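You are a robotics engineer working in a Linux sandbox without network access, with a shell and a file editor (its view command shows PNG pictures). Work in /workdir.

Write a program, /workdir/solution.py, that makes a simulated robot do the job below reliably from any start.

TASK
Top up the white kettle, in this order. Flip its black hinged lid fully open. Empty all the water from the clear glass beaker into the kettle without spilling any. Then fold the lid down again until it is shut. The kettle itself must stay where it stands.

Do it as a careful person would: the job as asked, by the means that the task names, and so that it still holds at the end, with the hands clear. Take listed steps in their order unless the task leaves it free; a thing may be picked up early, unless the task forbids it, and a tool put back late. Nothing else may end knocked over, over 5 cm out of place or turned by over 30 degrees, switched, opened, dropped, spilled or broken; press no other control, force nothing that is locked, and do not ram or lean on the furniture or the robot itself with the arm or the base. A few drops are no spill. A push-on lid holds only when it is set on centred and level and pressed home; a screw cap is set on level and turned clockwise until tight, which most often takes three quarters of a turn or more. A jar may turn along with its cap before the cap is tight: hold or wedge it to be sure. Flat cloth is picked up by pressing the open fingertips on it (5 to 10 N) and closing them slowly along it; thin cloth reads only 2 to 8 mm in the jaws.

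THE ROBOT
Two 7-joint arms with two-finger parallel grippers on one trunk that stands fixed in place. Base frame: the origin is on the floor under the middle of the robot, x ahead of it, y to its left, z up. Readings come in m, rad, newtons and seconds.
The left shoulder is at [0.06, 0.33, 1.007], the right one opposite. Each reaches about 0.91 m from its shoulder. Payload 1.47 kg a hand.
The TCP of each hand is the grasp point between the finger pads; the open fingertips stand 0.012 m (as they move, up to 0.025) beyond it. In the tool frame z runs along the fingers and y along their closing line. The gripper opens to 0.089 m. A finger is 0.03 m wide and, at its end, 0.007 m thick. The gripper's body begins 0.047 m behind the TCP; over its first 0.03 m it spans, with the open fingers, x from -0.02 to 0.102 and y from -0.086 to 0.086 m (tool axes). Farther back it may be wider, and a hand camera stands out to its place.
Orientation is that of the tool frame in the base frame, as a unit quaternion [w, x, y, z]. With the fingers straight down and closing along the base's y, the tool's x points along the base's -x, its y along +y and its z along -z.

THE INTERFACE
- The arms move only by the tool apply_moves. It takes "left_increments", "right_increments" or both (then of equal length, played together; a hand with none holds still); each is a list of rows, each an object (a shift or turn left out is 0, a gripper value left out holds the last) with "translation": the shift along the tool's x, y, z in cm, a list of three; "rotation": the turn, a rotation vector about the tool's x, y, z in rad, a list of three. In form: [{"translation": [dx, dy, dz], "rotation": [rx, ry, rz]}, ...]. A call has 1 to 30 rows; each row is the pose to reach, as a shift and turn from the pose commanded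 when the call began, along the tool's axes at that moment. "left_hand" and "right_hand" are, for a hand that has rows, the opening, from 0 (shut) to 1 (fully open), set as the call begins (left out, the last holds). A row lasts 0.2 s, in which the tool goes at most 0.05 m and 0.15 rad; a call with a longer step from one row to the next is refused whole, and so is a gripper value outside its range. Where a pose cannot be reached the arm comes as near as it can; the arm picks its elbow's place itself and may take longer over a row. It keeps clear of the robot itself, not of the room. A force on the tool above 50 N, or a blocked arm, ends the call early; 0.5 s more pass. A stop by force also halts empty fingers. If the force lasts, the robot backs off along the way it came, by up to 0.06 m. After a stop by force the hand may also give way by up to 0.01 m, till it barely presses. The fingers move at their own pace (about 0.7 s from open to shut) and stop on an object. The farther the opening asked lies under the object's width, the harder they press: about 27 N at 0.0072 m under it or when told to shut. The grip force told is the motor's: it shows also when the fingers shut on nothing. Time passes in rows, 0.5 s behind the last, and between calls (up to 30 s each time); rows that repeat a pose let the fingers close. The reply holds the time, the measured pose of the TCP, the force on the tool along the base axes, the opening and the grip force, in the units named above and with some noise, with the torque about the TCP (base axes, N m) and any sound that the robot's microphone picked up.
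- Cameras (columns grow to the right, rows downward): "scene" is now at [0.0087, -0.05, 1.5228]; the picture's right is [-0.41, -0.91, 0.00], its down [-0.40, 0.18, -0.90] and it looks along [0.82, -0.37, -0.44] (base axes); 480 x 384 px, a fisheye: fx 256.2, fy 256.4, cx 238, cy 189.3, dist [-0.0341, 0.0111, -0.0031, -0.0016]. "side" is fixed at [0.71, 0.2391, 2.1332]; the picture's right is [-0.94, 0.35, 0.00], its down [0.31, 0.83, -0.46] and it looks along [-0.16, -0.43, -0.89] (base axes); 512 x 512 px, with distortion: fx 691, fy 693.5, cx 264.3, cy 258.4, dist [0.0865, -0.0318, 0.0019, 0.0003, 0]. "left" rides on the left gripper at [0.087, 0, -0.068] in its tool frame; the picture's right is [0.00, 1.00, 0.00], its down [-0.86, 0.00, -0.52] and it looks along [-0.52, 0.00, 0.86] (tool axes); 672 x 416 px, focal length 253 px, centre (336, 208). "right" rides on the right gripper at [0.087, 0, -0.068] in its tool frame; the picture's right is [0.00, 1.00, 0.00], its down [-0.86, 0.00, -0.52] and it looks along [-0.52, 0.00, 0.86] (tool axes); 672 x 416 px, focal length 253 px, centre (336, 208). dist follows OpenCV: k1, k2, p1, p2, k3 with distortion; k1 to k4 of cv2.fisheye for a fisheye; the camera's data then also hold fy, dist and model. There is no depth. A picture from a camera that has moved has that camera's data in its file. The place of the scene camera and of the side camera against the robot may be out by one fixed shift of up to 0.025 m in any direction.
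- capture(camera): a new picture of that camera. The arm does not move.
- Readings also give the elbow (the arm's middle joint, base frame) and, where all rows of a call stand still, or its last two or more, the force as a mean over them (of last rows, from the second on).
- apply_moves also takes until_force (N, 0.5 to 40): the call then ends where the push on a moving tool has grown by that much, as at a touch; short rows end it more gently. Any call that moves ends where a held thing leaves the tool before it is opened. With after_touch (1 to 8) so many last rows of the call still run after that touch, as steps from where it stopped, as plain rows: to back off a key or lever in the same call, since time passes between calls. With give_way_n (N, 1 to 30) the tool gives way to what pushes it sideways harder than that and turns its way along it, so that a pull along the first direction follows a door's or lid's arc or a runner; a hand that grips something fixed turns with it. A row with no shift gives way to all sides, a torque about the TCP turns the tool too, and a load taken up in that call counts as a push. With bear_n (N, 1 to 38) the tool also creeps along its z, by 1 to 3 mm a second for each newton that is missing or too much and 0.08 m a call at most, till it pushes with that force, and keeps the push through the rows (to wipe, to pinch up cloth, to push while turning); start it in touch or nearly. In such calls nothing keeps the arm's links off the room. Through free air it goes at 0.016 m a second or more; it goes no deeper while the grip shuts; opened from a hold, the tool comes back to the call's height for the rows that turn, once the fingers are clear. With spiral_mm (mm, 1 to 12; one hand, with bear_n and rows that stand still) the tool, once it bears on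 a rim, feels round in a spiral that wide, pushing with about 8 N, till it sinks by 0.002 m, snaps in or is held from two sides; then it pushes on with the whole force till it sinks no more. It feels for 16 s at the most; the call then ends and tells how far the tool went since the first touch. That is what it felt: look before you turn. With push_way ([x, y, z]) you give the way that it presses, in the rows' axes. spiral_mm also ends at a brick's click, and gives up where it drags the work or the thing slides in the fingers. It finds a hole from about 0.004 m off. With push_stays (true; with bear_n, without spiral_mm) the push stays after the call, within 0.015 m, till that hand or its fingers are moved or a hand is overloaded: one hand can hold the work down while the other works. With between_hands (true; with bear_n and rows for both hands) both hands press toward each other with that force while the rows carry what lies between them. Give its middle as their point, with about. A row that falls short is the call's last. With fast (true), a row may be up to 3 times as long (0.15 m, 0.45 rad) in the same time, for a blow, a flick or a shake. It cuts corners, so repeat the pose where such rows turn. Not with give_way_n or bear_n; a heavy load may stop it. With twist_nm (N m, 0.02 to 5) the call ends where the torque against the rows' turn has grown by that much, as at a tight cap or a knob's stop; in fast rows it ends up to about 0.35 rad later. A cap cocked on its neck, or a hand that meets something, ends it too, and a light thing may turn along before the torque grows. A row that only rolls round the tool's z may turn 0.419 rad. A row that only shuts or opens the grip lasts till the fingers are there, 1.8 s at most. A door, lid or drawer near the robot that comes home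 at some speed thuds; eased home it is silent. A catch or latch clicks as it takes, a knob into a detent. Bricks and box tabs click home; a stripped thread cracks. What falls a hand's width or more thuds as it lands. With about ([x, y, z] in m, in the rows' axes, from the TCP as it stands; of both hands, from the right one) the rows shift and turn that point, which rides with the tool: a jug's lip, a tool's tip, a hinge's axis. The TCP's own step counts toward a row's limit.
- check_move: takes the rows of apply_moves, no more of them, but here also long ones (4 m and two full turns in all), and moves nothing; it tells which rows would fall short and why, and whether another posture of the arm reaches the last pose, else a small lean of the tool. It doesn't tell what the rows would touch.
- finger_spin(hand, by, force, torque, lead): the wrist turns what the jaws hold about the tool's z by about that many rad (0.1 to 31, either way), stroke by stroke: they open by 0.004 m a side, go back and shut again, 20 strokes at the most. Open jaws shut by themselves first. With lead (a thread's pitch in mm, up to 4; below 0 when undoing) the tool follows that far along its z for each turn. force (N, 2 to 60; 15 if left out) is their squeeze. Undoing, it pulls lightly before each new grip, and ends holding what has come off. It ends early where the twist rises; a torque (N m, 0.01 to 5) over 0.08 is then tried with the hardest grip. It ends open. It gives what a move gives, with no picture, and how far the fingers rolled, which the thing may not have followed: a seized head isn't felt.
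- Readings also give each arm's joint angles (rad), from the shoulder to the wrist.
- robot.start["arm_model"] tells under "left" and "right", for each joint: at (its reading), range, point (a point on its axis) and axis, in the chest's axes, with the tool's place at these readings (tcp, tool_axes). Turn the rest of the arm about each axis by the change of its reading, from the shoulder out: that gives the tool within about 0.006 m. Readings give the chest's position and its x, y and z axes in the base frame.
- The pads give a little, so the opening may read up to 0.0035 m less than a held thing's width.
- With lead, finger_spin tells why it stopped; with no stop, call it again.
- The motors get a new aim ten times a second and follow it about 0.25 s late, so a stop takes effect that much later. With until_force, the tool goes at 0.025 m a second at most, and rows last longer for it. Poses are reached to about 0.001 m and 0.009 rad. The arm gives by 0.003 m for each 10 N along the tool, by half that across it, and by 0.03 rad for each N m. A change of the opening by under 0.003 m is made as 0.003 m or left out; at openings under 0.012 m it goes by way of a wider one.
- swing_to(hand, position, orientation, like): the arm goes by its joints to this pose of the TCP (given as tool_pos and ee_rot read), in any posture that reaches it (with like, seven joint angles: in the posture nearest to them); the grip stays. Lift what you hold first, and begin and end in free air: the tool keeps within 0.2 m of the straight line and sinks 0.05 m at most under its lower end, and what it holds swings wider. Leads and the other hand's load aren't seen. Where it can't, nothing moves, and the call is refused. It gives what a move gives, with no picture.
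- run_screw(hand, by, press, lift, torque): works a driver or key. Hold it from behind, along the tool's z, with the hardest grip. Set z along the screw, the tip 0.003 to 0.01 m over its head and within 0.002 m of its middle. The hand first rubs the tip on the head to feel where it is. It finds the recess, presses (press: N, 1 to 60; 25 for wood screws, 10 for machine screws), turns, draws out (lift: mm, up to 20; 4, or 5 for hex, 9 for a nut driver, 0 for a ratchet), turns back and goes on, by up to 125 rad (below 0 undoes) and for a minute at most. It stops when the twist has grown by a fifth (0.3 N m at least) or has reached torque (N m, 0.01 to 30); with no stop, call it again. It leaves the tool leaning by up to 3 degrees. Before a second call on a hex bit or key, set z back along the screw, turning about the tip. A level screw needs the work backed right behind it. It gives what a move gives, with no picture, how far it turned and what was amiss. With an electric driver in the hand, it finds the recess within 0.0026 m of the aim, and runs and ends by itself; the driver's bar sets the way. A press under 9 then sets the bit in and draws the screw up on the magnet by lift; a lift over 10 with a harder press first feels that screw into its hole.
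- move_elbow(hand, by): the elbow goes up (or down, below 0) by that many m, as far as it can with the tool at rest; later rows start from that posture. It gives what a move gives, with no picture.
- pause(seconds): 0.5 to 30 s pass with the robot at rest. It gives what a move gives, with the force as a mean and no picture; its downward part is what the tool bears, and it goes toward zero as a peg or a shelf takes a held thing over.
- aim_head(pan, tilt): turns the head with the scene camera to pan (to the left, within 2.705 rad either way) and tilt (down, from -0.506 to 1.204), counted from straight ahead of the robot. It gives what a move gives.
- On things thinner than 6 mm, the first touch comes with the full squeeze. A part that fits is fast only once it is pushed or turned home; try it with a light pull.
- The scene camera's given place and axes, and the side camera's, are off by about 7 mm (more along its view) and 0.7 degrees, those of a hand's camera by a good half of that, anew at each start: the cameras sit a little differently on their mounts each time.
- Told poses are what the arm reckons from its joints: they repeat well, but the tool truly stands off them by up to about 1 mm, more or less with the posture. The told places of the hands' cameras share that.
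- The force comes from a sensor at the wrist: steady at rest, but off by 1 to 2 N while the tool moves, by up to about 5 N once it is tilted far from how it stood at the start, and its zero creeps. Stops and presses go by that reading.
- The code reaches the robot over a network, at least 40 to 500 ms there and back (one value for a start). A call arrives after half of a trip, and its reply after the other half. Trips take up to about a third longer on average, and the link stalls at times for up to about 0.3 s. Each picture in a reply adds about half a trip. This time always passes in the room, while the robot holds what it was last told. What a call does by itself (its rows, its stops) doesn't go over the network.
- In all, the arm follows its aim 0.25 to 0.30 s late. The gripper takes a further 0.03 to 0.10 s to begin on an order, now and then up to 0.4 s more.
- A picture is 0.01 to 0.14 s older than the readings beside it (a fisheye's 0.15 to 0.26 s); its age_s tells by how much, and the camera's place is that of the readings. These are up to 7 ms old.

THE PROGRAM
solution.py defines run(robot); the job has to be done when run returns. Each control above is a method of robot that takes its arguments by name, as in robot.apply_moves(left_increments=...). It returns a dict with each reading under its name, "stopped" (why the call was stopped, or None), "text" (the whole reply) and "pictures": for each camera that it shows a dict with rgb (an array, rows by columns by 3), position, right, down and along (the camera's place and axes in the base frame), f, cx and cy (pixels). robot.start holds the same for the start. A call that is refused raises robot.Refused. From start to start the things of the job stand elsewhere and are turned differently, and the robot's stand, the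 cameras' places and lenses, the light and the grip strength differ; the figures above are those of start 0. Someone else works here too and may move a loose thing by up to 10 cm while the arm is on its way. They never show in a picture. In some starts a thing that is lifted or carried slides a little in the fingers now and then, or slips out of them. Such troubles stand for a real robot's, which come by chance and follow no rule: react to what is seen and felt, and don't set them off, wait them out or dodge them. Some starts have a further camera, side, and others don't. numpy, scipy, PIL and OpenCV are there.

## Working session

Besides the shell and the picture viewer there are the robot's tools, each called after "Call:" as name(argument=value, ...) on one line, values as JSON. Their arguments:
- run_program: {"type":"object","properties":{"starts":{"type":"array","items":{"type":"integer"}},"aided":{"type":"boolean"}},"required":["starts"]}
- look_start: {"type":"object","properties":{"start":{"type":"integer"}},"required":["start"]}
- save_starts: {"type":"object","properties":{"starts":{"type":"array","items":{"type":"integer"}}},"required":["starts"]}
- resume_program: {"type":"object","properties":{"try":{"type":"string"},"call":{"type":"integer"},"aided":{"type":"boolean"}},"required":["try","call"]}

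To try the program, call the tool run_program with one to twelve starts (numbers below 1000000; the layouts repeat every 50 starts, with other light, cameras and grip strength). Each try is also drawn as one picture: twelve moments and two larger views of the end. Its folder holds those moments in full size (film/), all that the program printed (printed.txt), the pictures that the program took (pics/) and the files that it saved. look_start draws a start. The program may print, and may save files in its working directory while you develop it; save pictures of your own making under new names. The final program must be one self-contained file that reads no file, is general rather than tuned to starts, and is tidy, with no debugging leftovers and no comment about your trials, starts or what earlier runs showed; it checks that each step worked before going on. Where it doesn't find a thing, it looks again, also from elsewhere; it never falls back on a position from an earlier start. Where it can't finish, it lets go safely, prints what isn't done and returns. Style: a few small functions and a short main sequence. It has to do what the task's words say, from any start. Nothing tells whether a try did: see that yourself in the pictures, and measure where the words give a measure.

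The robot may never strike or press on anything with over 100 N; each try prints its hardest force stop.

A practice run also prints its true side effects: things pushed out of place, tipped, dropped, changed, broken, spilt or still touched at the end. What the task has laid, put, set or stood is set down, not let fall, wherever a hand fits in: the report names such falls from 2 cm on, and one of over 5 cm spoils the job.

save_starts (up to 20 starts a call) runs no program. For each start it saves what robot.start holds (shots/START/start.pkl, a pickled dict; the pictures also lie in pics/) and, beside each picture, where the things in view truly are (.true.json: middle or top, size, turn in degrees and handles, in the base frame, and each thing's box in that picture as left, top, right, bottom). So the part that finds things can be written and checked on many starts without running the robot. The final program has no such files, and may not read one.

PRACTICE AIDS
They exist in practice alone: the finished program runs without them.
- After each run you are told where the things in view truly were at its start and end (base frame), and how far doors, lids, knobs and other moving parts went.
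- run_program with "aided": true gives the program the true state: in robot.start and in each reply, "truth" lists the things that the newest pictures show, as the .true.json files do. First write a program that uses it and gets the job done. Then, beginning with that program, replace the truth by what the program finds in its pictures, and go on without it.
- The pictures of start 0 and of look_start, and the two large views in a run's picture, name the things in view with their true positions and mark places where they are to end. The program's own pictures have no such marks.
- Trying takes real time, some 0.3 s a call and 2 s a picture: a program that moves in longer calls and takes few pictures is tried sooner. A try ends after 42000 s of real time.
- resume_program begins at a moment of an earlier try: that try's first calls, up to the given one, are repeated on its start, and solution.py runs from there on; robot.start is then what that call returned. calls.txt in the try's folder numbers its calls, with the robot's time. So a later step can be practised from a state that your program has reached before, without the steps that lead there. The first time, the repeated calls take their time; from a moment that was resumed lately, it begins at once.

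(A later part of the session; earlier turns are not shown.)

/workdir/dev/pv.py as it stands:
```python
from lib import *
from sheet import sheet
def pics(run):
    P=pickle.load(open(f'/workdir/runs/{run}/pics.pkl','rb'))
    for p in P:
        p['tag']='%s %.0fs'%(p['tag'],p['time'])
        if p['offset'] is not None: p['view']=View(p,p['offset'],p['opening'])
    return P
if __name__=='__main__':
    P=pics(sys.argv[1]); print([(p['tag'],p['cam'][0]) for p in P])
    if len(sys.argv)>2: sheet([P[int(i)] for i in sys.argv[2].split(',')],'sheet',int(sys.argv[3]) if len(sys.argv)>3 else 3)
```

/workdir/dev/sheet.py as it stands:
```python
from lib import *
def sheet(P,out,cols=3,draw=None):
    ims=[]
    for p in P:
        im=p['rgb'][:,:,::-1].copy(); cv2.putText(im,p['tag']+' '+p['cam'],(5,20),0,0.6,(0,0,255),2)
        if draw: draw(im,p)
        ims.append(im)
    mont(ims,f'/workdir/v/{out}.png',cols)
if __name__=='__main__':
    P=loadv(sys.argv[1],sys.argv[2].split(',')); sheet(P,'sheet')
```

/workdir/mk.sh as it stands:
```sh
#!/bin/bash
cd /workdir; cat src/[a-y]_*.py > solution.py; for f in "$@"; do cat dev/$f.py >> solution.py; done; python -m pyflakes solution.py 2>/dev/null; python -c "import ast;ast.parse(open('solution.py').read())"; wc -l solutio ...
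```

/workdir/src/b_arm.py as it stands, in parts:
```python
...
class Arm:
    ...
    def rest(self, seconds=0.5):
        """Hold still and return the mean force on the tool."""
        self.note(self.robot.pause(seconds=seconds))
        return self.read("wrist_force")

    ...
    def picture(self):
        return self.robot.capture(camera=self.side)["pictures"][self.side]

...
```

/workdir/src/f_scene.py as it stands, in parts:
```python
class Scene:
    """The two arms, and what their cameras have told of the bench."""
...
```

Call:
run_program(starts=[6,8,20,32,36,17,5,12])

```text
start 6: the program ran to its end; ended at 334 s after 174 calls; force stops 0; side effects: none; picture: runs/029_start6/film.png
truly, at the start (base frame, m): kettle lid middle [0.659, -0.081, 1.099], turned to -0.0 degrees (shut 0.0, open 82.0); glass beaker middle [0.637, -0.365, 0.946], turned -110.0 degrees; kettle middle [0.631, -0.087, 0.998], turned -168.0 degrees
truly, at the end (base frame, m): kettle lid middle [0.661, -0.08, 1.099], turned to -0.0 degrees (shut 0.0, open 82.0); glass beaker middle [0.637, -0.366, 0.946], turned -105.0 degrees; kettle middle [0.633, -0.086, 0.998], turned -167.0 degrees
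truly, parts that move: kettle lid turns from 0 (shut) to 82 (open) degrees: -0 at the start, -0 to 82 on the way, -0 at the end; kettle switch turns from 0 (shut) to 14 (open) degrees: -0 at the start, -0 to -0 on the way, 0 at the end; compounding scale tare key slides from 0 (shut) to 2 (open) mm: -0 at the start, -0 to -0 on the way, -0 at the end; tube crimper lever turns from -50 (shut) to 0 (open) degrees: -50 at the start, -50 to -50 on the way, -50 at the end; tube crimper front jaw slides from -40 (shut) to 1 (open) mm: -33.2 at the start, -33.2 to -33.2 on the way, -33.2 at the end
  K2 0.35 (0.663 -0.080 -168.0) lid 2.7
  B2 0.44 [ 0.639 -0.365]
survey True 49s
  plan turn the lid [0.1 0.1] [[3.66, 1.1, 1.21, 0.21], 'r']
  K1 0.37 (0.663 -0.079 -167.9) lid 2.9
  K3 0.36 (0.663 -0.079 -167.9) lid 2.8
  strain r 10  went 2: -0 2 3 5 8 9 11 side 3 
  plan hold the kettle down [1.1 3.4] [[1.55, 0.13, 0.12, 0.56], [-0.03, 0.73, 0.56], 'l', 'r']
  strain r 20  went 0: 2 4 6 8 10 12 14 16 18 20 side 4 
  strain l 37  went 10: 2 8 1 side 3 
  plan turn the lid [0.1 0. ] [[3.69, 1.14, 1.21, 0.09], 'r']
  K1 0.35 (0.664 -0.079 -167.8) lid 5.8
  K3 0.34 (0.663 -0.079 -168.0) lid 4.6
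  strain r 10  went 10: 1 -1 0 1 2 2 2 3 2 2 side 2 
  strain r 1.6  went 3: 0.6 0.8 0.9 2.0 side 2 
  K2 0.42 (0.664 -0.079 -167.8) lid 80.2
open_lid True 200s
  B2 0.46 [ 0.639 -0.365]
  plan pour [43.8  6.2] [[0.49, 0.36, 0.93, -0.12, 1.27, 0.14, -0.01, -0.02, -0.11, 0.03], 'r']
  B1 0.46 [ 0.638 -0.365]
  slid [-2.  0.  0.]
  slid [ 1. -0. -1.]
  slid [2. 0. 1.]
  slid [-1.  1. -1.]
empty_beaker True 280s
  K2 0.43 (0.664 -0.078 -167.7) lid 80.5
  plan turn the lid [0.2 0.1] [[3.34, 1.12, 1.29, 0.21], 'r']
  K1 0.35 (0.665 -0.078 -167.4) lid 84.4
  K3 0.39 (0.664 -0.078 -167.6) lid 80.2
  strain r 37 click went 7: 0 0 3 4 6 8 11 10 side 1 
  K2 0.36 (0.665 -0.079 -167.4) lid 3.1
shut_lid True 331s
clear_hands True 334s
The kettle is topped up and shut.

start 8: the program ran to its end; ended at 236 s after 120 calls; force stops 0; side effects: none; picture: runs/029_start8/film.png
truly, at the start (base frame, m): kettle lid middle [0.613, -0.014, 1.099], turned to -0.0 degrees (shut 0.0, open 82.0); glass beaker middle [0.69, -0.216, 0.946], turned 2.0 degrees; kettle middle [0.606, 0.013, 0.998], turned 105.0 degrees
truly, at the end (base frame, m): kettle lid middle [0.614, -0.015, 1.099], turned to -0.0 degrees (shut 0.0, open 82.0); glass beaker middle [0.691, -0.217, 0.946], turned 7.0 degrees; kettle middle [0.607, 0.012, 0.998], turned 105.0 degrees
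truly, parts that move: kettle lid turns from 0 (shut) to 82 (open) degrees: -0 at the start, -0 to 82 on the way, -0 at the end; kettle switch turns from 0 (shut) to 14 (open) degrees: -0 at the start, -0 to -0 on the way, 0 at the end; compounding scale tare key slides from 0 (shut) to 2 (open) mm: -0 at the start, -0 to -0 on the way, -0 at the end; tube crimper front jaw slides from -40 (shut) to 1 (open) mm: -33.2 at the start, -33.2 to -33.2 on the way, -33.2 at the end
  K2 0.39 (0.614 -0.018 104.7) lid 1.5
  B2 0.50 [ 0.69  -0.218]
survey True 49s
  plan turn the lid [0. 0.] [[3.61, 1.1, 1.1, 0.2], 'l']
  K1 0.42 (0.616 -0.018 105.0) lid 0.0
  K3 0.36 (0.615 -0.018 104.8) lid 0.2
  strain l 10  went 9: 1 5 6 1 side 3 
  strain l 1.6  went 3: 0.8 1.0 1.3 2.2 side 1 
  K2 0.32 (0.616 -0.019 105.2) lid 80.6
open_lid True 105s
  B2 0.50 [ 0.691 -0.218]
  plan pour [6.9 4.7] [[0.4, 0.38, 1.03, 0.14, 1.15, 0.11, -0.01, 0.0, -0.0, 0.03], 'r']
  B1 0.43 [ 0.691 -0.217]
  slid [ 0. -0.  1.]
  slid [ 0.  0. -1.]
  slid [ 1. -1. -1.]
  slid [-1.  0.  0.]
empty_beaker True 182s
  K2 0.32 (0.617 -0.019 105.1) lid 82.8
  plan turn the lid [0. 0.] [[-1.29, 0.71, 0.71, 0.45], 'r']
  K1 0.37 (0.616 -0.018 105.0) lid 82.4
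  K3 0.33 (0.617 -0.019 105.1) lid 82.5
  strain r 37 click went 7: 2 2 3 5 6 7 7 side 1 
  K2 0.38 (0.616 -0.019 105.1) lid 1.7
shut_lid True 232s
clear_hands True 235s
The kettle is topped up and shut.

start 20: the program ran to its end; ended at 255 s after 128 calls; force stops 0; side effects: none; picture: runs/029_start20/film.png
truly, at the start (base frame, m): kettle lid middle [0.716, 0.231, 1.099], turned to -0.0 degrees (shut 0.0, open 82.0); glass beaker middle [0.563, -0.206, 0.946], turned 159.0 degrees; kettle middle [0.69, 0.24, 0.998], turned 163.0 degrees
truly, at the end (base frame, m): kettle lid middle [0.721, 0.229, 1.099], turned to -0.0 degrees (shut 0.0, open 82.0); glass beaker middle [0.569, -0.213, 0.946], turned 160.0 degrees; kettle middle [0.695, 0.238, 0.998], turned 162.0 degrees
truly, parts that move: kettle lid turns from 0 (shut) to 82 (open) degrees: -0 at the start, -0 to 82 on the way, -0 at the end; kettle switch turns from 0 (shut) to 14 (open) degrees: -0 at the start, -0 to -0 on the way, 0 at the end; capsule press lever turns from -50 (shut) to 0 (open) degrees: -50 at the start, -50 to -50 on the way, -50 at the end; capsule press plate slides from -100 (shut) to 2 (open) mm: -96 at the start, -96 to -96 on the way, -96 at the end; compounding scale tare key slides from 0 (shut) to 2 (open) mm: -0 at the start, -0 to -0 on the way, -0 at the end
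  K2 0.32 (0.721 0.230 162.9) lid 3.2
  B2 0.50 [ 0.564 -0.207]
survey True 58s
  plan turn the lid [0.1 2.7] [[-2.77, 1.07, 1.24, 0.45], 'l']
  K1 0.43 (0.723 0.231 162.7) lid 1.1
  K3 0.33 (0.722 0.231 162.7) lid 1.7
  strain l 10  went 11: 1 3 5 8 -0 side 1 
  strain l 1.6  went 2: 1.1 0.8 1.2 3.3 side 1 
  K2 0.37 (0.725 0.229 163.0) lid 80.2
open_lid True 110s
  B2 0.49 [ 0.564 -0.208]
  plan pour [ 6.4 15.4] [[-0.41, 0.38, 0.9, -0.1, 1.4, 0.14, -0.01, -0.12, -0.11, 0.01], 'l']
  B1 0.44 [ 0.565 -0.209]
  slid [-3. -0. -4.]
  slid [-1. -0. -6.]
  slid [-1. -0.  0.]
  slid [0. 0. 1.]
empty_beaker True 200s
  K2 0.36 (0.725 0.229 163.2) lid 80.2
  plan turn the lid [0.1 3.6] [[-2.82, 1.07, 1.21, 0.29], 'l']
  K1 0.34 (0.726 0.231 163.2) lid 84.5
  K3 0.33 (0.725 0.230 162.5) lid 80.0
  strain l 37 click went 8: 0 1 3 4 6 8 8 9 11 side 2 
  K2 0.30 (0.727 0.229 162.8) lid 3.9
shut_lid True 252s
clear_hands True 255s
The kettle is topped up and shut.

start 32: the program ran to its end; ended at 388 s after 187 calls; force stops 0; side effects: none; picture: runs/029_start32/film.png
truly, at the start (base frame, m): kettle lid middle [0.684, 0.172, 1.099], turned to -0.0 degrees (shut 0.0, open 82.0); glass beaker middle [0.607, -0.266, 0.946], turned 160.0 degrees; kettle middle [0.658, 0.18, 0.998], turned 164.0 degrees
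truly, at the end (base frame, m): kettle lid middle [0.686, 0.17, 1.099], turned to -0.0 degrees (shut 0.0, open 82.0); glass beaker middle [0.605, -0.264, 0.946], turned 153.0 degrees; kettle middle [0.66, 0.179, 0.998], turned 163.0 degrees
truly, parts that move: kettle lid turns from 0 (shut) to 82 (open) degrees: -0 at the start, -0 to 82 on the way, -0 at the end; kettle switch turns from 0 (shut) to 14 (open) degrees: -0 at the start, -0 to -0 on the way, 0 at the end; compounding scale tare key slides from 0 (shut) to 2 (open) mm: -0 at the start, -0 to -0 on the way, -0 at the end
  K2 0.37 (0.688 0.172 164.7) lid 1.6
  B2 0.49 [ 0.607 -0.265]
survey True 61s
  plan turn the lid [0.1 0.7] [[3.24, 1.15, 1.24, 0.15], 'l']
  K1 0.43 (0.690 0.172 164.5) lid 0.0
  K3 0.35 (0.690 0.172 164.5) lid 0.0
  strain l 10  went 1: 2 5 6 8 10 10 side 4 
  plan hold the kettle down [18.2  0.8] [[-1.52, 0.33, 0.34, 0.43], [-0.03, 0.73, 0.36], 'r', 'l']
  strain l 20  went 0: 3 5 7 8 10 12 14 16 18 20 side 3 
  strain r 37  went 21: 3 5 6 7 9 10 11 13 14 -0 side 3 
  plan turn the lid [0.1 0.7] [[-3.1, 1.19, 1.25, 0.06], 'l']
  K1 0.44 (0.692 0.171 163.1) lid 0.9
  K3 0.29 (0.691 0.171 163.7) lid 0.4
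  strain l 10  went 9: 0 1 2 1 2 1 0 1 2 2 side 3 
  strain l 1.6  went 3: 0.2 1.2 1.7 side 0 
  K2 0.45 (0.692 0.170 162.7) lid 79.7
open_lid True 234s
  B2 0.49 [ 0.607 -0.265]
  plan pour [6.3 6.1] [[-0.59, 0.35, 0.32, -0.08, 1.28, 0.13, -0.0, -0.04, -0.06, 0.12], 'r']
  B1 0.48 [ 0.606 -0.269]
  slid [-0.  0. -2.]
  slid [ 1. -1. -0.]
  slid [-1. -1.  2.]
  slid [-5.  1. -4.]
empty_beaker True 322s
  K2 0.44 (0.692 0.169 162.8) lid 79.6
  plan turn the lid [0.  2.5] [[-2.96, 1.12, 1.21, 0.12], 'l']
  K1 0.38 (0.691 0.171 162.8) lid 79.6
  K3 0.39 (0.692 0.170 162.6) lid 79.5
  strain l 37 click went 8: 1 1 3 5 7 8 11 13 12 side 1 
  K2 0.37 (0.690 0.170 163.0) lid 1.1
shut_lid True 384s
clear_hands True 388s
The kettle is topped up and shut.

start 36: the program ran to its end; ended at 228 s after 119 calls; force stops 0; side effects: none; picture: runs/029_start36/film.png
truly, at the start (base frame, m): kettle lid middle [0.628, -0.106, 1.099], turned to -0.0 degrees (shut 0.0, open 82.0); glass beaker middle [0.588, -0.324, 0.946], turned -180.0 degrees; kettle middle [0.656, -0.114, 0.998], turned -14.0 degrees
truly, at the end (base frame, m): kettle lid middle [0.63, -0.107, 1.099], turned to -0.0 degrees (shut 0.0, open 82.0); glass beaker middle [0.588, -0.326, 0.946], turned 176.0 degrees; kettle middle [0.657, -0.114, 0.998], turned -14.0 degrees
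truly, parts that move: kettle lid turns from 0 (shut) to 82 (open) degrees: -0 at the start, -0 to 82 on the way, -0 at the end; kettle switch turns from 0 (shut) to 14 (open) degrees: -0 at the start, -0 to -0 on the way, 0 at the end; compounding scale tare key slides from 0 (shut) to 2 (open) mm: -0 at the start, -0 to -0 on the way, -0 at the end; tube crimper front jaw slides from -40 (shut) to 1 (open) mm: -33.2 at the start, -33.2 to -33.2 on the way, -33.2 at the end
  K2 0.40 (0.625 -0.107 -14.0) lid 1.2
  B2 0.50 [ 0.588 -0.325]
survey True 47s
  plan turn the lid [30.3  0.7] [[1.67, 0.18, 0.17, 0.12], 'r']
  K1 0.22 (0.625 -0.107 -13.1) lid 0.7
  K3 0.34 (0.625 -0.107 -14.0) lid 0.8
  strain r 10  went 9: 3 6 9 9 10 -2 -3 -1 1 side 3 
  strain r 1.6  went 1: 1.4 2.2 side 2 
  K2 0.35 (0.625 -0.107 -14.3) lid 80.9
open_lid True 100s
  B2 0.50 [ 0.588 -0.325]
  plan pour [2.8 2.4] [[-0.62, 0.58, -1.04, -0.1, -0.8, 0.02, -0.01, -0.08, -0.02, 0.06], 'r']
  B1 0.45 [ 0.588 -0.325]
  slid [-1. -0.  0.]
  slid [ 1. -1. -1.]
  slid [-2.  1.  0.]
  slid [ 0. -0.  0.]
empty_beaker True 174s
  K2 0.34 (0.625 -0.107 -14.3) lid 80.9
  plan turn the lid [26.2  0.6] [[1.52, 0.24, 0.2, 0.31], 'r']
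  K1 0.26 (0.628 -0.107 -15.3) lid 79.9
  K3 0.29 (0.625 -0.107 -14.5) lid 82.1
  strain r 37 click went 5: 3 6 8 10 12 12 side 2 
  K2 0.39 (0.626 -0.107 -14.1) lid 1.3
shut_lid True 225s
clear_hands True 228s
The kettle is topped up and shut.

start 17: the program ran to its end; ended at 524 s after 329 calls; force stops 0; side effects: none; picture: runs/029_start17/film.png
truly, at the start (base frame, m): kettle lid middle [0.152, 0.638, 1.099], turned to -0.0 degrees (shut 0.0, open 82.0); glass beaker middle [0.511, 0.419, 0.946], turned 60.0 degrees; kettle middle [0.157, 0.611, 0.998], turned -78.0 degrees
truly, at the end (base frame, m): kettle lid middle [0.153, 0.641, 1.099], turned to -0.0 degrees (shut 0.0, open 82.0); glass beaker middle [0.511, 0.419, 0.946], turned 60.0 degrees; kettle middle [0.159, 0.614, 0.998], turned -77.0 degrees; kettle switch middle [0.07, 0.569, 0.922], turned to 0.0 degrees (shut 0.0, open 14.0); test weight middle [0.289, 0.755, 0.932], turned 135.0 degrees; weighing dish middle [0.23, 0.909, 0.918], turned 135.0 degrees; ointment spatula middle [0.523, 0.566, 0.908], turned 140.0 degrees
truly, parts that move: kettle lid turns from 0 (shut) to 82 (open) degrees: -0 at the start, -0 to 0.2 on the way, -0 at the end; kettle switch turns from 0 (shut) to 14 (open) degrees: -0 at the start, -0 to -0 on the way, 0 at the end; capsule caps slides from 0 (shut) to 6 (open) mm: 0 at the start, 0 to 0 on the way, 0 at the end
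 1 1 1 1 side 0 
open_lid: the helping hand found no hold on the handle
  ! right 161s miss 167.6 None ['row 3 (row 3: the arm would meet the other arm; short by 0.019 m and 0.0 rad)'] [ 1.9  1.3 -0.3]
  K2 0.40 (0.151 0.642 -78.0) lid 2.3
  plan turn the lid [ 0.  42.7] [[0.41, 1.06, 1.06, 0.58], 'l']
  K1 0.34 (0.153 0.640 -77.7) lid 0.0
  K3 0.29 (0.152 0.642 -77.9) lid 1.4
  strain l 10  went 2: 0 3 5 9 10 12 side 5 
  plan hold the kettle down [  2.  101.5] [[0.87, 1.62, 1.65, 0.1], [-0.01, 0.22, 0.6], 'l', 'r']
  ! right 240s miss 10.3 None ['row 11 (row 11: the arm would meet the other arm; short by 0.004 m and 0.0 rad)'] [0.6 1.6 1.9]
  strain r 20  went 0: 3 3 3 3 3 3 3 3 3 3 3 3 3 3 3 3 3 3 3 3 3 3 2 3 3 3 3 3 3 3 3 3 3 3 3 3 3 3 3 3 side 1 
open_lid: the helping hand found no hold on the handle
  ! right 285s miss 167.8 None ['row 3 (row 3: the arm would meet the other arm; short by 0.019 m and 0.0 rad)'] [ 1.5  1.2 -0.6]
  K2 0.40 (0.152 0.643 -78.1) lid 2.0
  plan turn the lid [ 0. 43.] [[0.44, 0.96, 0.96, 0.41], 'l']
  K1 0.36 (0.154 0.641 -77.8) lid 0.8
  K3 0.29 (0.152 0.643 -78.1) lid 1.2
  strain l 10  went 3: 3 7 9 10 11 side 5 
  plan hold the kettle down [ 1.9 97.8] [[0.86, 1.64, 1.65, 0.05], [-0.01, 0.22, 0.6], 'l', 'r']
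  ! right 359s miss 10.5 None ['row 27 (row 27: the arm would meet the other arm; short by 0.004 m and 0.0 rad)'] [1.3 1.3 2.2]
  strain r 20  went 0: 3 3 3 3 3 3 3 3 3 3 3 3 3 3 3 3 3 3 3 3 3 3 3 3 2 3 3 3 3 3 3 3 3 3 3 3 3 3 3 3 side 0 
open_lid: the helping hand found no hold on the handle
  ! right 404s miss 176.8 None ['row 1 (row 1: the arm would meet the other arm; short by 0.005 m and 0.0 rad)'] [ 1.6  1.  -0.1]
  K2 0.40 (0.151 0.644 -77.7) lid 1.9
  plan turn the lid [ 0.  44.5] [[0.34, 0.52, 0.52, 0.6], 'l']
  K1 0.33 (0.153 0.643 -77.3) lid 1.0
  K3 0.33 (0.152 0.644 -77.8) lid 2.8
  strain l 10  went 1: 4 8 11 side 5 
  plan hold the kettle down [ 2.  98.4] [[0.85, 1.64, 1.65, 0.17], [-0.01, 0.21, 0.31], 'l', 'r']
  ! right 478s miss 10.3 None ['row 11 (row 11: the arm would meet the other arm; short by 0.003 m and 0.0 rad)'] [0.6 1.5 2.1]
  strain r 20  went 0: 2 2 2 2 2 2 2 2 2 2 2 2 2 2 2 2 2 2 2 2 2 2 3 2 2 2 2 2 2 2 2 2 2 2 2 2 2 2 2 2 side 1 
open_lid: the helping hand found no hold on the handle
  ! right 522s miss 176.3 None ['row 1 (row 1: the arm would meet the other arm; short by 0.003 m and 0.0 rad)'] [ 1.3  0.7 -0.4]
open_lid False 524s
Not done: open_lid, empty_beaker, shut_lid, clear_hands

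start 5: the program ran to its end; ended at 357 s after 189 calls; force stops 0; side effects: none; picture: runs/029_start5/film.png
truly, at the start (base frame, m): kettle lid middle [0.65, 0.19, 1.099], turned to -0.0 degrees (shut 0.0, open 82.0); glass beaker middle [0.702, -0.213, 0.946], turned 84.0 degrees; kettle middle [0.653, 0.162, 0.998], turned -82.0 degrees
truly, at the end (base frame, m): kettle lid middle [0.651, 0.187, 1.099], turned to -0.0 degrees (shut 0.0, open 82.0); glass beaker middle [0.704, -0.213, 0.946], turned 84.0 degrees; kettle middle [0.654, 0.16, 0.998], turned -81.0 degrees
truly, parts that move: kettle lid turns from 0 (shut) to 82 (open) degrees: -0 at the start, -0 to 82 on the way, -0 at the end; kettle switch turns from 0 (shut) to 14 (open) degrees: -0 at the start, -0 to -0 on the way, 0 at the end; compounding scale tare key slides from 0 (shut) to 2 (open) mm: -0 at the start, -0 to -0 on the way, -0 at the end; tube crimper front jaw slides from -40 (shut) to 1 (open) mm: -33.2 at the start, -33.2 to -33.2 on the way, -33.2 at the end
  K2 0.38 (0.650 0.194 -82.2) lid 1.2
  B2 0.49 [ 0.702 -0.21 ]
survey True 55s
  plan turn the lid [0.  0.6] [[1.34, 0.65, 0.65, 0.4], 'l']
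  K1 0.39 (0.651 0.194 -82.2) lid 0.4
  K3 0.37 (0.650 0.194 -82.2) lid 0.5
  strain l 10  went 1: 2 5 7 8 9 10 side 3 
  plan hold the kettle down [ 0.  78.6] [[0.33, 0.43, 0.43, 0.12], [-0.02, 0.7, 0.36], 'l', 'r']
  strain r 20  went 0: 3 4 6 8 9 10 12 14 15 17 18 20 22 side 5 
  strain l 37  went 12: 5 9 0 side 4 
  plan turn the lid [0.  0.5] [[1.16, 0.54, 0.54, 0.34], 'l']
  K1 0.37 (0.652 0.195 -82.6) lid 3.6
  K3 0.31 (0.651 0.194 -82.3) lid 0.2
  strain l 10  went 10: 1 1 3 3 3 3 3 3 3 3 side 0 
  strain l 1.6  went 6: -0.2 0.6 0.9 1.3 1.5 1.9 side 3 
  K2 0.30 (0.650 0.192 -81.9) lid 81.0
open_lid True 214s
  B2 0.49 [ 0.702 -0.211]
  plan pour [5.5 6.4] [[-0.08, 0.35, -0.55, -0.38, -0.58, 0.12, -0.01, -0.15, -0.07, 0.01], 'l']
  B1 0.50 [ 0.704 -0.213]
  slid [-1. -0. -1.]
  slid [1. 0. 1.]
  slid [-0.  0. -0.]
  slid [-1. -0. -0.]
empty_beaker True 303s
  K2 0.29 (0.650 0.191 -81.8) lid 80.7
  plan turn the lid [0.  0.3] [[1.19, 0.6, 0.6, 0.23], 'l']
  K1 0.30 (0.652 0.189 -82.3) lid 79.9
  K3 0.27 (0.651 0.191 -81.8) lid 82.2
  strain l 37 click went 7: 1 4 5 7 8 10 11 12 13 side 3 
  K2 0.38 (0.650 0.192 -81.1) lid 1.0
shut_lid True 354s
clear_hands True 357s
The kettle is topped up and shut.

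start 12: the program ran to its end; ended at 439 s after 215 calls; force stops 0; side effects: none; picture: runs/029_start12/film.png
truly, at the start (base frame, m): kettle lid middle [0.627, 0.222, 1.099], turned to -0.0 degrees (shut 0.0, open 82.0); glass beaker middle [0.611, -0.233, 0.946], turned 115.0 degrees; kettle middle [0.651, 0.236, 0.998], turned 30.0 degrees
truly, at the end (base frame, m): kettle lid middle [0.632, 0.223, 1.099], turned to -0.0 degrees (shut 0.0, open 82.0); glass beaker middle [0.616, -0.233, 0.946], turned 116.0 degrees; kettle middle [0.656, 0.237, 0.998], turned 31.0 degrees
truly, parts that move: kettle lid turns from 0 (shut) to 82 (open) degrees: -0 at the start, -0 to 82 on the way, -0 at the end; kettle switch turns from 0 (shut) to 14 (open) degrees: -0 at the start, -0 to -0 on the way, 0 at the end; capsule press lever turns from -50 (shut) to 0 (open) degrees: -50 at the start, -50 to -50 on the way, -50 at the end; capsule caps slides from 0 (shut) to 6 (open) mm: 0 at the start, 0 to 0 on the way, 0 at the end; capsule press plate slides from -100 (shut) to 2 (open) mm: -96 at the start, -96 to -96 on the way, -96 at the end; compounding scale tare key slides from 0 (shut) to 2 (open) mm: -0 at the start, -0 to -0 on the way, -0 at the end
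  K2 0.36 (0.625 0.220 29.6) lid 3.4
  B2 0.50 [ 0.612 -0.233]
survey True 55s
  plan turn the lid [ 0.1 80.1] [[-1.39, 0.35, 0.34, 0.42], 'l']
  K1 0.28 (0.625 0.219 30.0) lid 1.3
  K3 0.33 (0.625 0.220 29.9) lid 2.3
  strain l 10  went 2: 1 3 4 7 10 12 side 4 
  plan hold the kettle down [32.1  0.5] [[0.46, 0.5, 0.5, 0.32], [-1.15, 0.53, 0.49], 'r', 'l']
  strain l 20  went 0: 3 6 8 11 13 16 19 21 side 3 
  strain r 37  went 19: 2 5 9 11 12 14 -2 side 1 
  plan turn the lid [ 0.1 84.5] [[-1.43, 0.35, 0.34, 0.42], 'l']
  K1 0.28 (0.625 0.218 31.1) lid 4.4
  K3 0.29 (0.625 0.220 30.0) lid 5.7
  strain l 10  went 9: 0 2 4 4 3 3 3 3 2 side 2 
  strain l 1.6  went 2: 0.2 1.5 2.2 side 4 
  K2 0.29 (0.628 0.220 30.0) lid 80.5
open_lid True 206s
  B2 0.50 [ 0.612 -0.233]
  plan pour [2.3 2.7] [[0.3, 0.4, 1.04, 0.16, 0.74, 0.02, -0.01, -0.07, 0.05, 0.06], 'l']
  B1 0.43 [ 0.613 -0.234]
  slid [ -3.  -2. -14.]
  slid [  2.   2. -30.]
  slid [  3.   1. -29.]
empty_beaker: the beaker did not come to stand
  K2 0.30 (0.628 0.219 30.2) lid 80.7
  B2 0.50 [ 0.612 -0.232]
  plan pour [2.2 2.7] [[-0.2, 0.44, 1.3, 0.52, 0.67, 0.02, -0.01, -0.02, 0.03, 0.06], 'l']
  B1 0.40 [ 0.611 -0.234]
  slid [-0. -0.  0.]
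  slid [-1.  0.  0.]
  slid [-0.  0. -1.]
  slid [ -1.  -4. -11.]
empty_beaker True 383s
  K2 0.31 (0.628 0.219 30.2) lid 80.6
  plan turn the lid [ 0.1 72.4] [[-1.53, 0.35, 0.34, 0.33], 'l']
  K1 0.26 (0.632 0.218 32.2) lid 76.4
  K3 0.26 (0.629 0.219 30.3) lid 80.3
  strain l 37 click went 5: 3 4 7 9 11 13 15 14 side 4 
  K2 0.38 (0.630 0.221 30.4) lid 2.6
shut_lid True 436s
clear_hands True 439s
The kettle is topped up and shut.
```

```bash
cd /workdir/dev && export OMP_NUM_THREADS=1; python pv.py 029_start12 | tr -d "'"; python pv.py 029_start12 16,17,18,19,25,26,27,28,29 > /dev/null; awk '$2>225 && $2<300' ../runs/029_start12/calls.txt | tr '\n' ';'
```

```text
[(0 15s, l), (1 17s, l), (2 18s, l), (3 24s, r), (4 25s, r), (5 27s, r), (6 37s, l), (7 40s, l), (8 51s, r), (9 55s, r), (10 69s, l), (11 164s, l), (12 203s, l), (13 206s, l), (14 215s, r), (15 218s, r), (16 241s, l), (17 249s, l), (18 256s, l), (19 263s, l), (20 293s, l), (21 296s, l), (22 303s, r), (23 307s, r), (24 325s, l), (25 333s, l), (26 340s, l), (27 343s, l), (28 368s, l), (29 387s, l), (30 390s, l), (31 400s, l), (32 432s, l), (33 436s, l)]
122 233.3 s swing_to;123 237.0 s swing_to;124 241.4 s apply_moves;125 241.5 s capture;126 244.3 s apply_moves;127 245.4 s apply_moves;128 249.3 s apply_moves;129 249.5 s capture;130 255.7 s apply_moves;131 255.8 s capture;132 257.3 s pause;133 262.9 s apply_moves;134 263.1 s capture;135 264.9 s apply_moves;136 270.4 s apply_moves;137 271.5 s pause;138 276.4 s apply_moves;139 278.9 s apply_moves;140 280.1 s apply_moves;141 284.8 s apply_moves;142 285.7 s apply_moves;143 286.8 s pause;144 287.8 s apply_moves;145 288.6 s apply_moves;146 290.8 s swing_to;147 293.1 s apply_moves;148 293.3 s capture;149 296.5 s apply_moves;150 296.6 s capture;151 299.0 s swing_to;
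```

View /workdir/v/sheet.png

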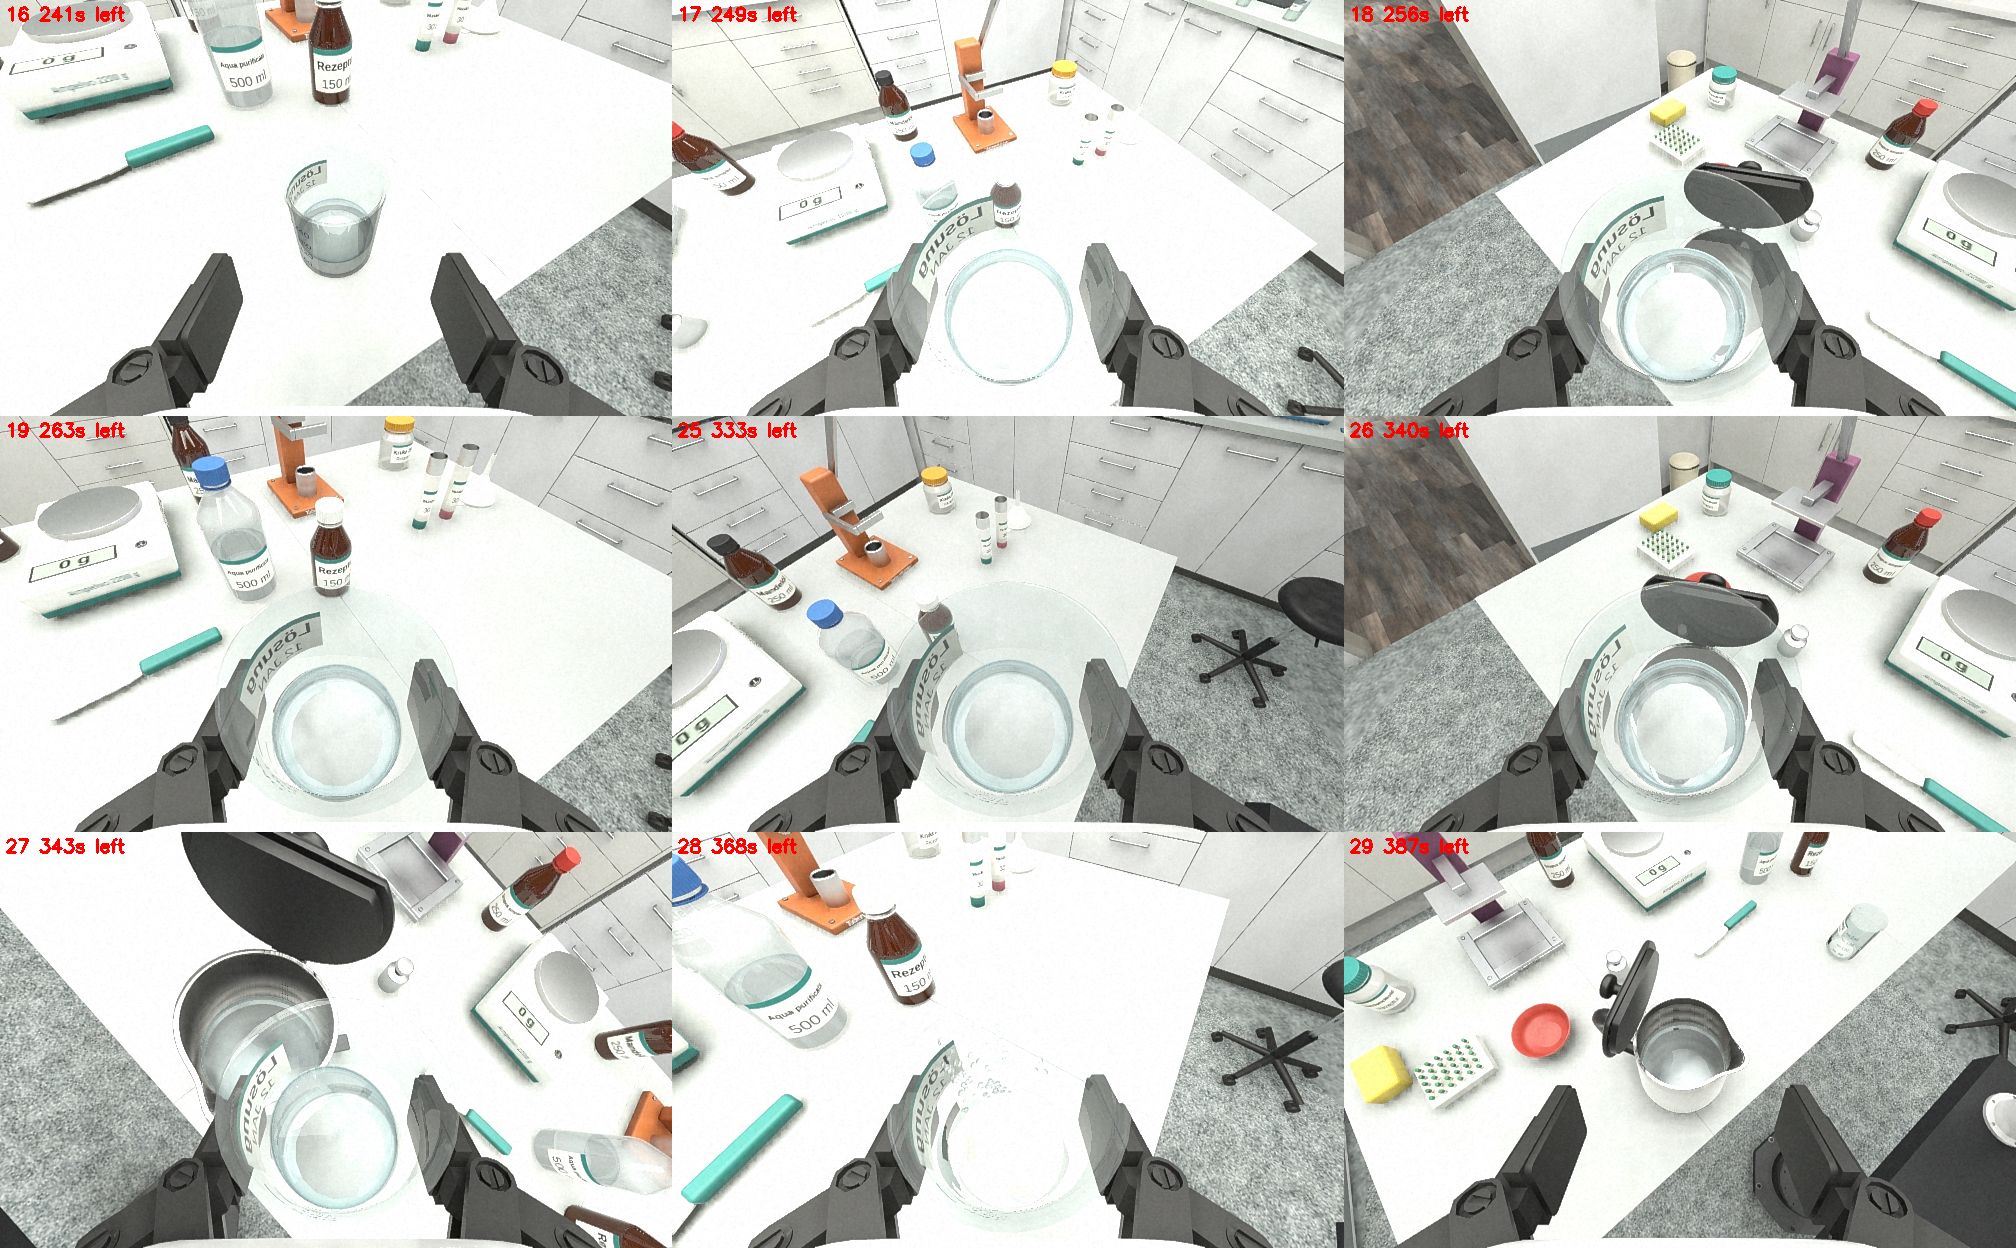

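View /workdir/runs/029_start17/film.png

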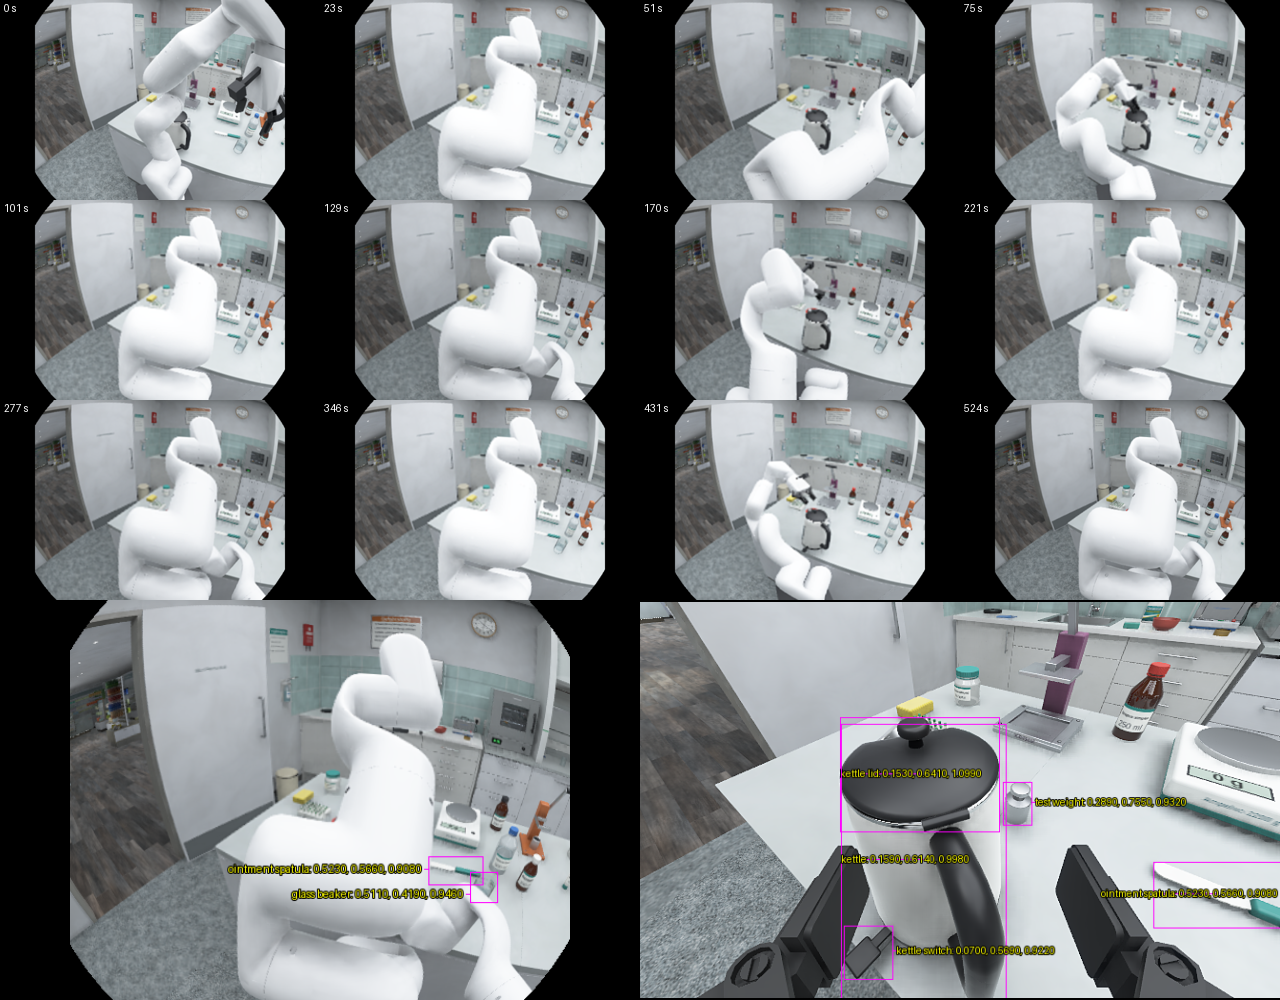

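```bash
cd /workdir && cat > dev/xcmd.py <<'E'

def run(robot):
    scene=Scene(robot); arm=scene.arms[0]
    def show(n):
        out=[]
        for i in range(n):
            p=arm.picture(); out.append('%.0f/%.2f'%(np.median(p['rgb']),(p['rgb'].min(2)>250).mean()))
        print(out)
    show(6); arm.rest(3); show(3); arm.rest(10); show(3)
E
./mk.sh xcmd; cd dev; python - <<'E'
from pv import *
for s in (12,6,8,20,32,36,5,17):
    P=pics(f'029_start{s}'); print(s,' '.join('%s%.0f'%(p['cam'][0],100*(p['rgb'].min(2)>250).mean()) for p in P))
E
```

```text
1082 solution.py
05:31:38
12 l11 l6 l2 r0 r0 r0 l41 l31 r0 r0 l25 l8 l8 l1 r0 r0 l53 l45 l17 l29 l3 l9 r0 r0 l43 l6 l9 l31 l46 l23 l2 l6 l28 l5
6 l0 l0 l0 r5 r2 r5 r2 r26 r11 r1 r16 r2 r1 r2 r9 r1 r0 r2 r2 r1 r6 r25 r2 r0 r1 r2
8 l31 l40 l35 r0 r0 r1 r0 r0 r0 r0 l49 r0 r1 r0 r0 r0 r0 r0 r0 r3 r0 r0 r3 r0 r5
20 l1 l2 l2 r0 r0 r0 l2 l1 r0 r0 l0 l0 l2 r0 r0 l0 l4 l0 l1 l1 l1 l5 l3 l2 l2
32 l1 l0 l25 r3 r2 r0 l1 l1 r2 r1 l1 l8 l3 l0 r0 r1 r2 r3 r4 r0 r2 l19 l39 l1 l8 l1
36 l0 l0 l0 r0 r0 r0 r0 r0 r0 r0 r0 r0 r0 r0 r0 r0 r0 r0 r0 r0 r0 r0 r0 r0 r0
5 l0 l0 l0 r0 r0 r1 l0 l0 r0 r0 l0 l0 l0 l0 r0 r1 l0 l0 l0 l0 l0 l0 l2 l0 l0 l0
17 l1 l16 l0 r2 r0 r0 l0 l2 l2 l0 l0 l0 l2 l3 l1 l4 l3 l1 l2 l5
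```

Call:
resume_program(try="029_start12", call=128)

```text
start 12: the program ran to its end; ended at 267 s after 14 calls; force stops 0; side effects: solution beaker is still touched; picture: runs/030_start12/film.png
truly, at the start (base frame, m): kettle lid middle [0.627, 0.222, 1.099], turned to -0.0 degrees (shut 0.0, open 82.0); glass beaker middle [0.611, -0.233, 0.946], turned 115.0 degrees; kettle middle [0.651, 0.236, 0.998], turned 30.0 degrees
truly, at the end (base frame, m): kettle lid middle [0.673, 0.246, 1.156], turned to 82.0 degrees (shut 0.0, open 82.0); glass beaker middle [0.613, -0.233, 1.219], turned 116.0 degrees; kettle middle [0.654, 0.235, 0.998], turned 30.0 degrees; lid middle [0.84, -0.35, 1.028], turned -90.0 degrees; lid middle [0.9, -0.24, 1.073], turned -90.0 degrees; brown medicine bottle middle [0.84, -0.35, 0.966], turned -90.0 degrees; purified water bottle middle [0.9, -0.24, 0.989], turned -90.0 degrees; ointment spatula middle [0.82, -0.07, 0.908], turned 95.0 degrees
truly, parts that move: kettle lid turns from 0 (shut) to 82 (open) degrees: -0 at the start, -0 to 82 on the way, 82 at the end; kettle switch turns from 0 (shut) to 14 (open) degrees: -0 at the start, -0 to -0 on the way, 0 at the end; capsule press lever turns from -50 (shut) to 0 (open) degrees: -50 at the start, -50 to -50 on the way, -50 at the end; capsule caps slides from 0 (shut) to 6 (open) mm: 0 at the start, 0 to 0 on the way, 0 at the end; capsule press plate slides from -100 (shut) to 2 (open) mm: -96 at the start, -96 to -96 on the way, -96 at the end; compounding scale tare key slides from 0 (shut) to 2 (open) mm: -0 at the start, -0 to -0 on the way, -0 at the end
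['193/0.02', '202/0.11', '194/0.04', '193/0.03', '191/0.03', '193/0.03']
['202/0.10', '199/0.08', '192/0.03']
['185/0.02', '205/0.13', '205/0.13']
```

```bash
cd /workdir/dev && export OMP_NUM_THREADS=1; cat tin.py | head -30; for s in 6 8 20 32 36 5; do python pv.py 029_start$s | tr -d "'"; done
```

```text
from sheet import *
def fit_grip(view, grip, eps=0.004, blur=1.2, wb=0.3, wo=0.5, rr=0.0352):
    down, right = np.gradient(cv2.GaussianBlur(view.colour[..., 0], (0, 0), blur))
    slope = right + 1j * down
    grain = slope ** 2 / (np.abs(slope) ** 2 + eps ** 2)
    grain = np.float32(np.dstack([grain.real, grain.imag]))

    def held(settings):
        return view.tool @ np.linalg.inv(grip) @ shift(*settings[:3])

    def along(curve):
        pixels = view.pixels(curve)[0]
        way = np.gradient(pixels, axis=-2) @ [1, 1j]
        return -((view.pick(grain, pixels) @ [1, 1j]) * (np.abs(way) / way) ** 2).real.mean(-1)

    def cost_of(settings):
        beaker = held(settings)
        return -along(place(beaker, ring(rr, 0, 90,2.4)))+wo*along(place(beaker, ring(rr+0.0025, 0, 90,2.4))) - wb * along(place(beaker, ring(0.025, -0.088, 40)))

    cost, best = search(cost_of, [(-0.005, 0.005), (-0.005, 0.005), (-0.03, 0.004)], np.zeros(3), 5000)
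    return -cost, held(best), best
if __name__=='__main__':
  D=[]
  for run in RUNS:
    P=loadv(run,['at beaker','lifted','carried','first','back']); a=P[0]
    if a['tag']!='at beaker': continue
    v=a['view']; fw=v.tool[:3,2]; B=shift(*a['B'][:3,3])@turn(Z,bearing(fw)); grip=np.linalg.inv(B)@v.tool
    D+=[(run,p,grip) for p in P[1:]]
  for kw in(dict(),dict(wb=0),dict(wo=0),dict(wo=1),dict(eps=0.002),dict(eps=0.008),dict(blur=0.8),dict(blur=1.8,eps=0.002)):
    E=[];Q=[];s=''
[(0 16s, l), (1 18s, l), (2 19s, l), (3 24s, r), (4 26s, r), (5 28s, r), (6 34s, r), (7 37s, r), (8 46s, r), (9 49s, r), (10 62s, r), (11 156s, r), (12 197s, r), (13 200s, r), (14 206s, r), (15 209s, r), (16 228s, r), (17 236s, r), (18 240s, r), (19 243s, r), (20 266s, r), (21 284s, r), (22 287s, r), (23 297s, r), (24 328s, r), (25 331s, r)]
[(0 17s, l), (1 19s, l), (2 20s, l), (3 26s, r), (4 27s, r), (5 28s, r), (6 34s, r), (7 37s, r), (8 46s, r), (9 49s, r), (10 64s, l), (11 102s, r), (12 105s, r), (13 110s, r), (14 113s, r), (15 131s, r), (16 139s, r), (17 143s, r), (18 146s, r), (19 168s, r), (20 186s, r), (21 189s, r), (22 199s, r), (23 229s, r), (24 232s, r)]
[(0 18s, l), (1 20s, l), (2 22s, l), (3 27s, r), (4 29s, r), (5 30s, r), (6 41s, l), (7 44s, l), (8 55s, r), (9 58s, r), (10 72s, l), (11 106s, l), (12 110s, l), (13 117s, r), (14 121s, r), (15 143s, l), (16 151s, l), (17 159s, l), (18 162s, l), (19 187s, l), (20 204s, l), (21 207s, l), (22 216s, l), (23 249s, l), (24 252s, l)]
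[(0 19s, l), (1 21s, l), (2 23s, l), (3 28s, r), (4 30s, r), (5 32s, r), (6 42s, l), (7 46s, l), (8 58s, r), (9 61s, r), (10 76s, l), (11 187s, l), (12 230s, l), (13 234s, l), (14 242s, r), (15 246s, r), (16 264s, r), (17 273s, r), (18 279s, r), (19 283s, r), (20 308s, r), (21 329s, l), (22 333s, l), (23 344s, l), (24 380s, l), (25 384s, l)]
[(0 16s, l), (1 17s, l), (2 19s, l), (3 24s, r), (4 25s, r), (5 26s, r), (6 32s, r), (7 35s, r), (8 43s, r), (9 47s, r), (10 58s, r), (11 97s, r), (12 100s, r), (13 104s, r), (14 108s, r), (15 125s, r), (16 133s, r), (17 137s, r), (18 140s, r), (19 162s, r), (20 178s, r), (21 181s, r), (22 193s, r), (23 221s, r), (24 225s, r)]
[(0 17s, l), (1 19s, l), (2 20s, l), (3 25s, r), (4 26s, r), (5 28s, r), (6 37s, l), (7 40s, l), (8 52s, r), (9 55s, r), (10 69s, l), (11 171s, l), (12 210s, l), (13 214s, l), (14 222s, r), (15 225s, r), (16 248s, l), (17 255s, l), (18 261s, l), (19 265s, l), (20 289s, l), (21 308s, l), (22 311s, l), (23 322s, l), (24 351s, l), (25 354s, l)]
```

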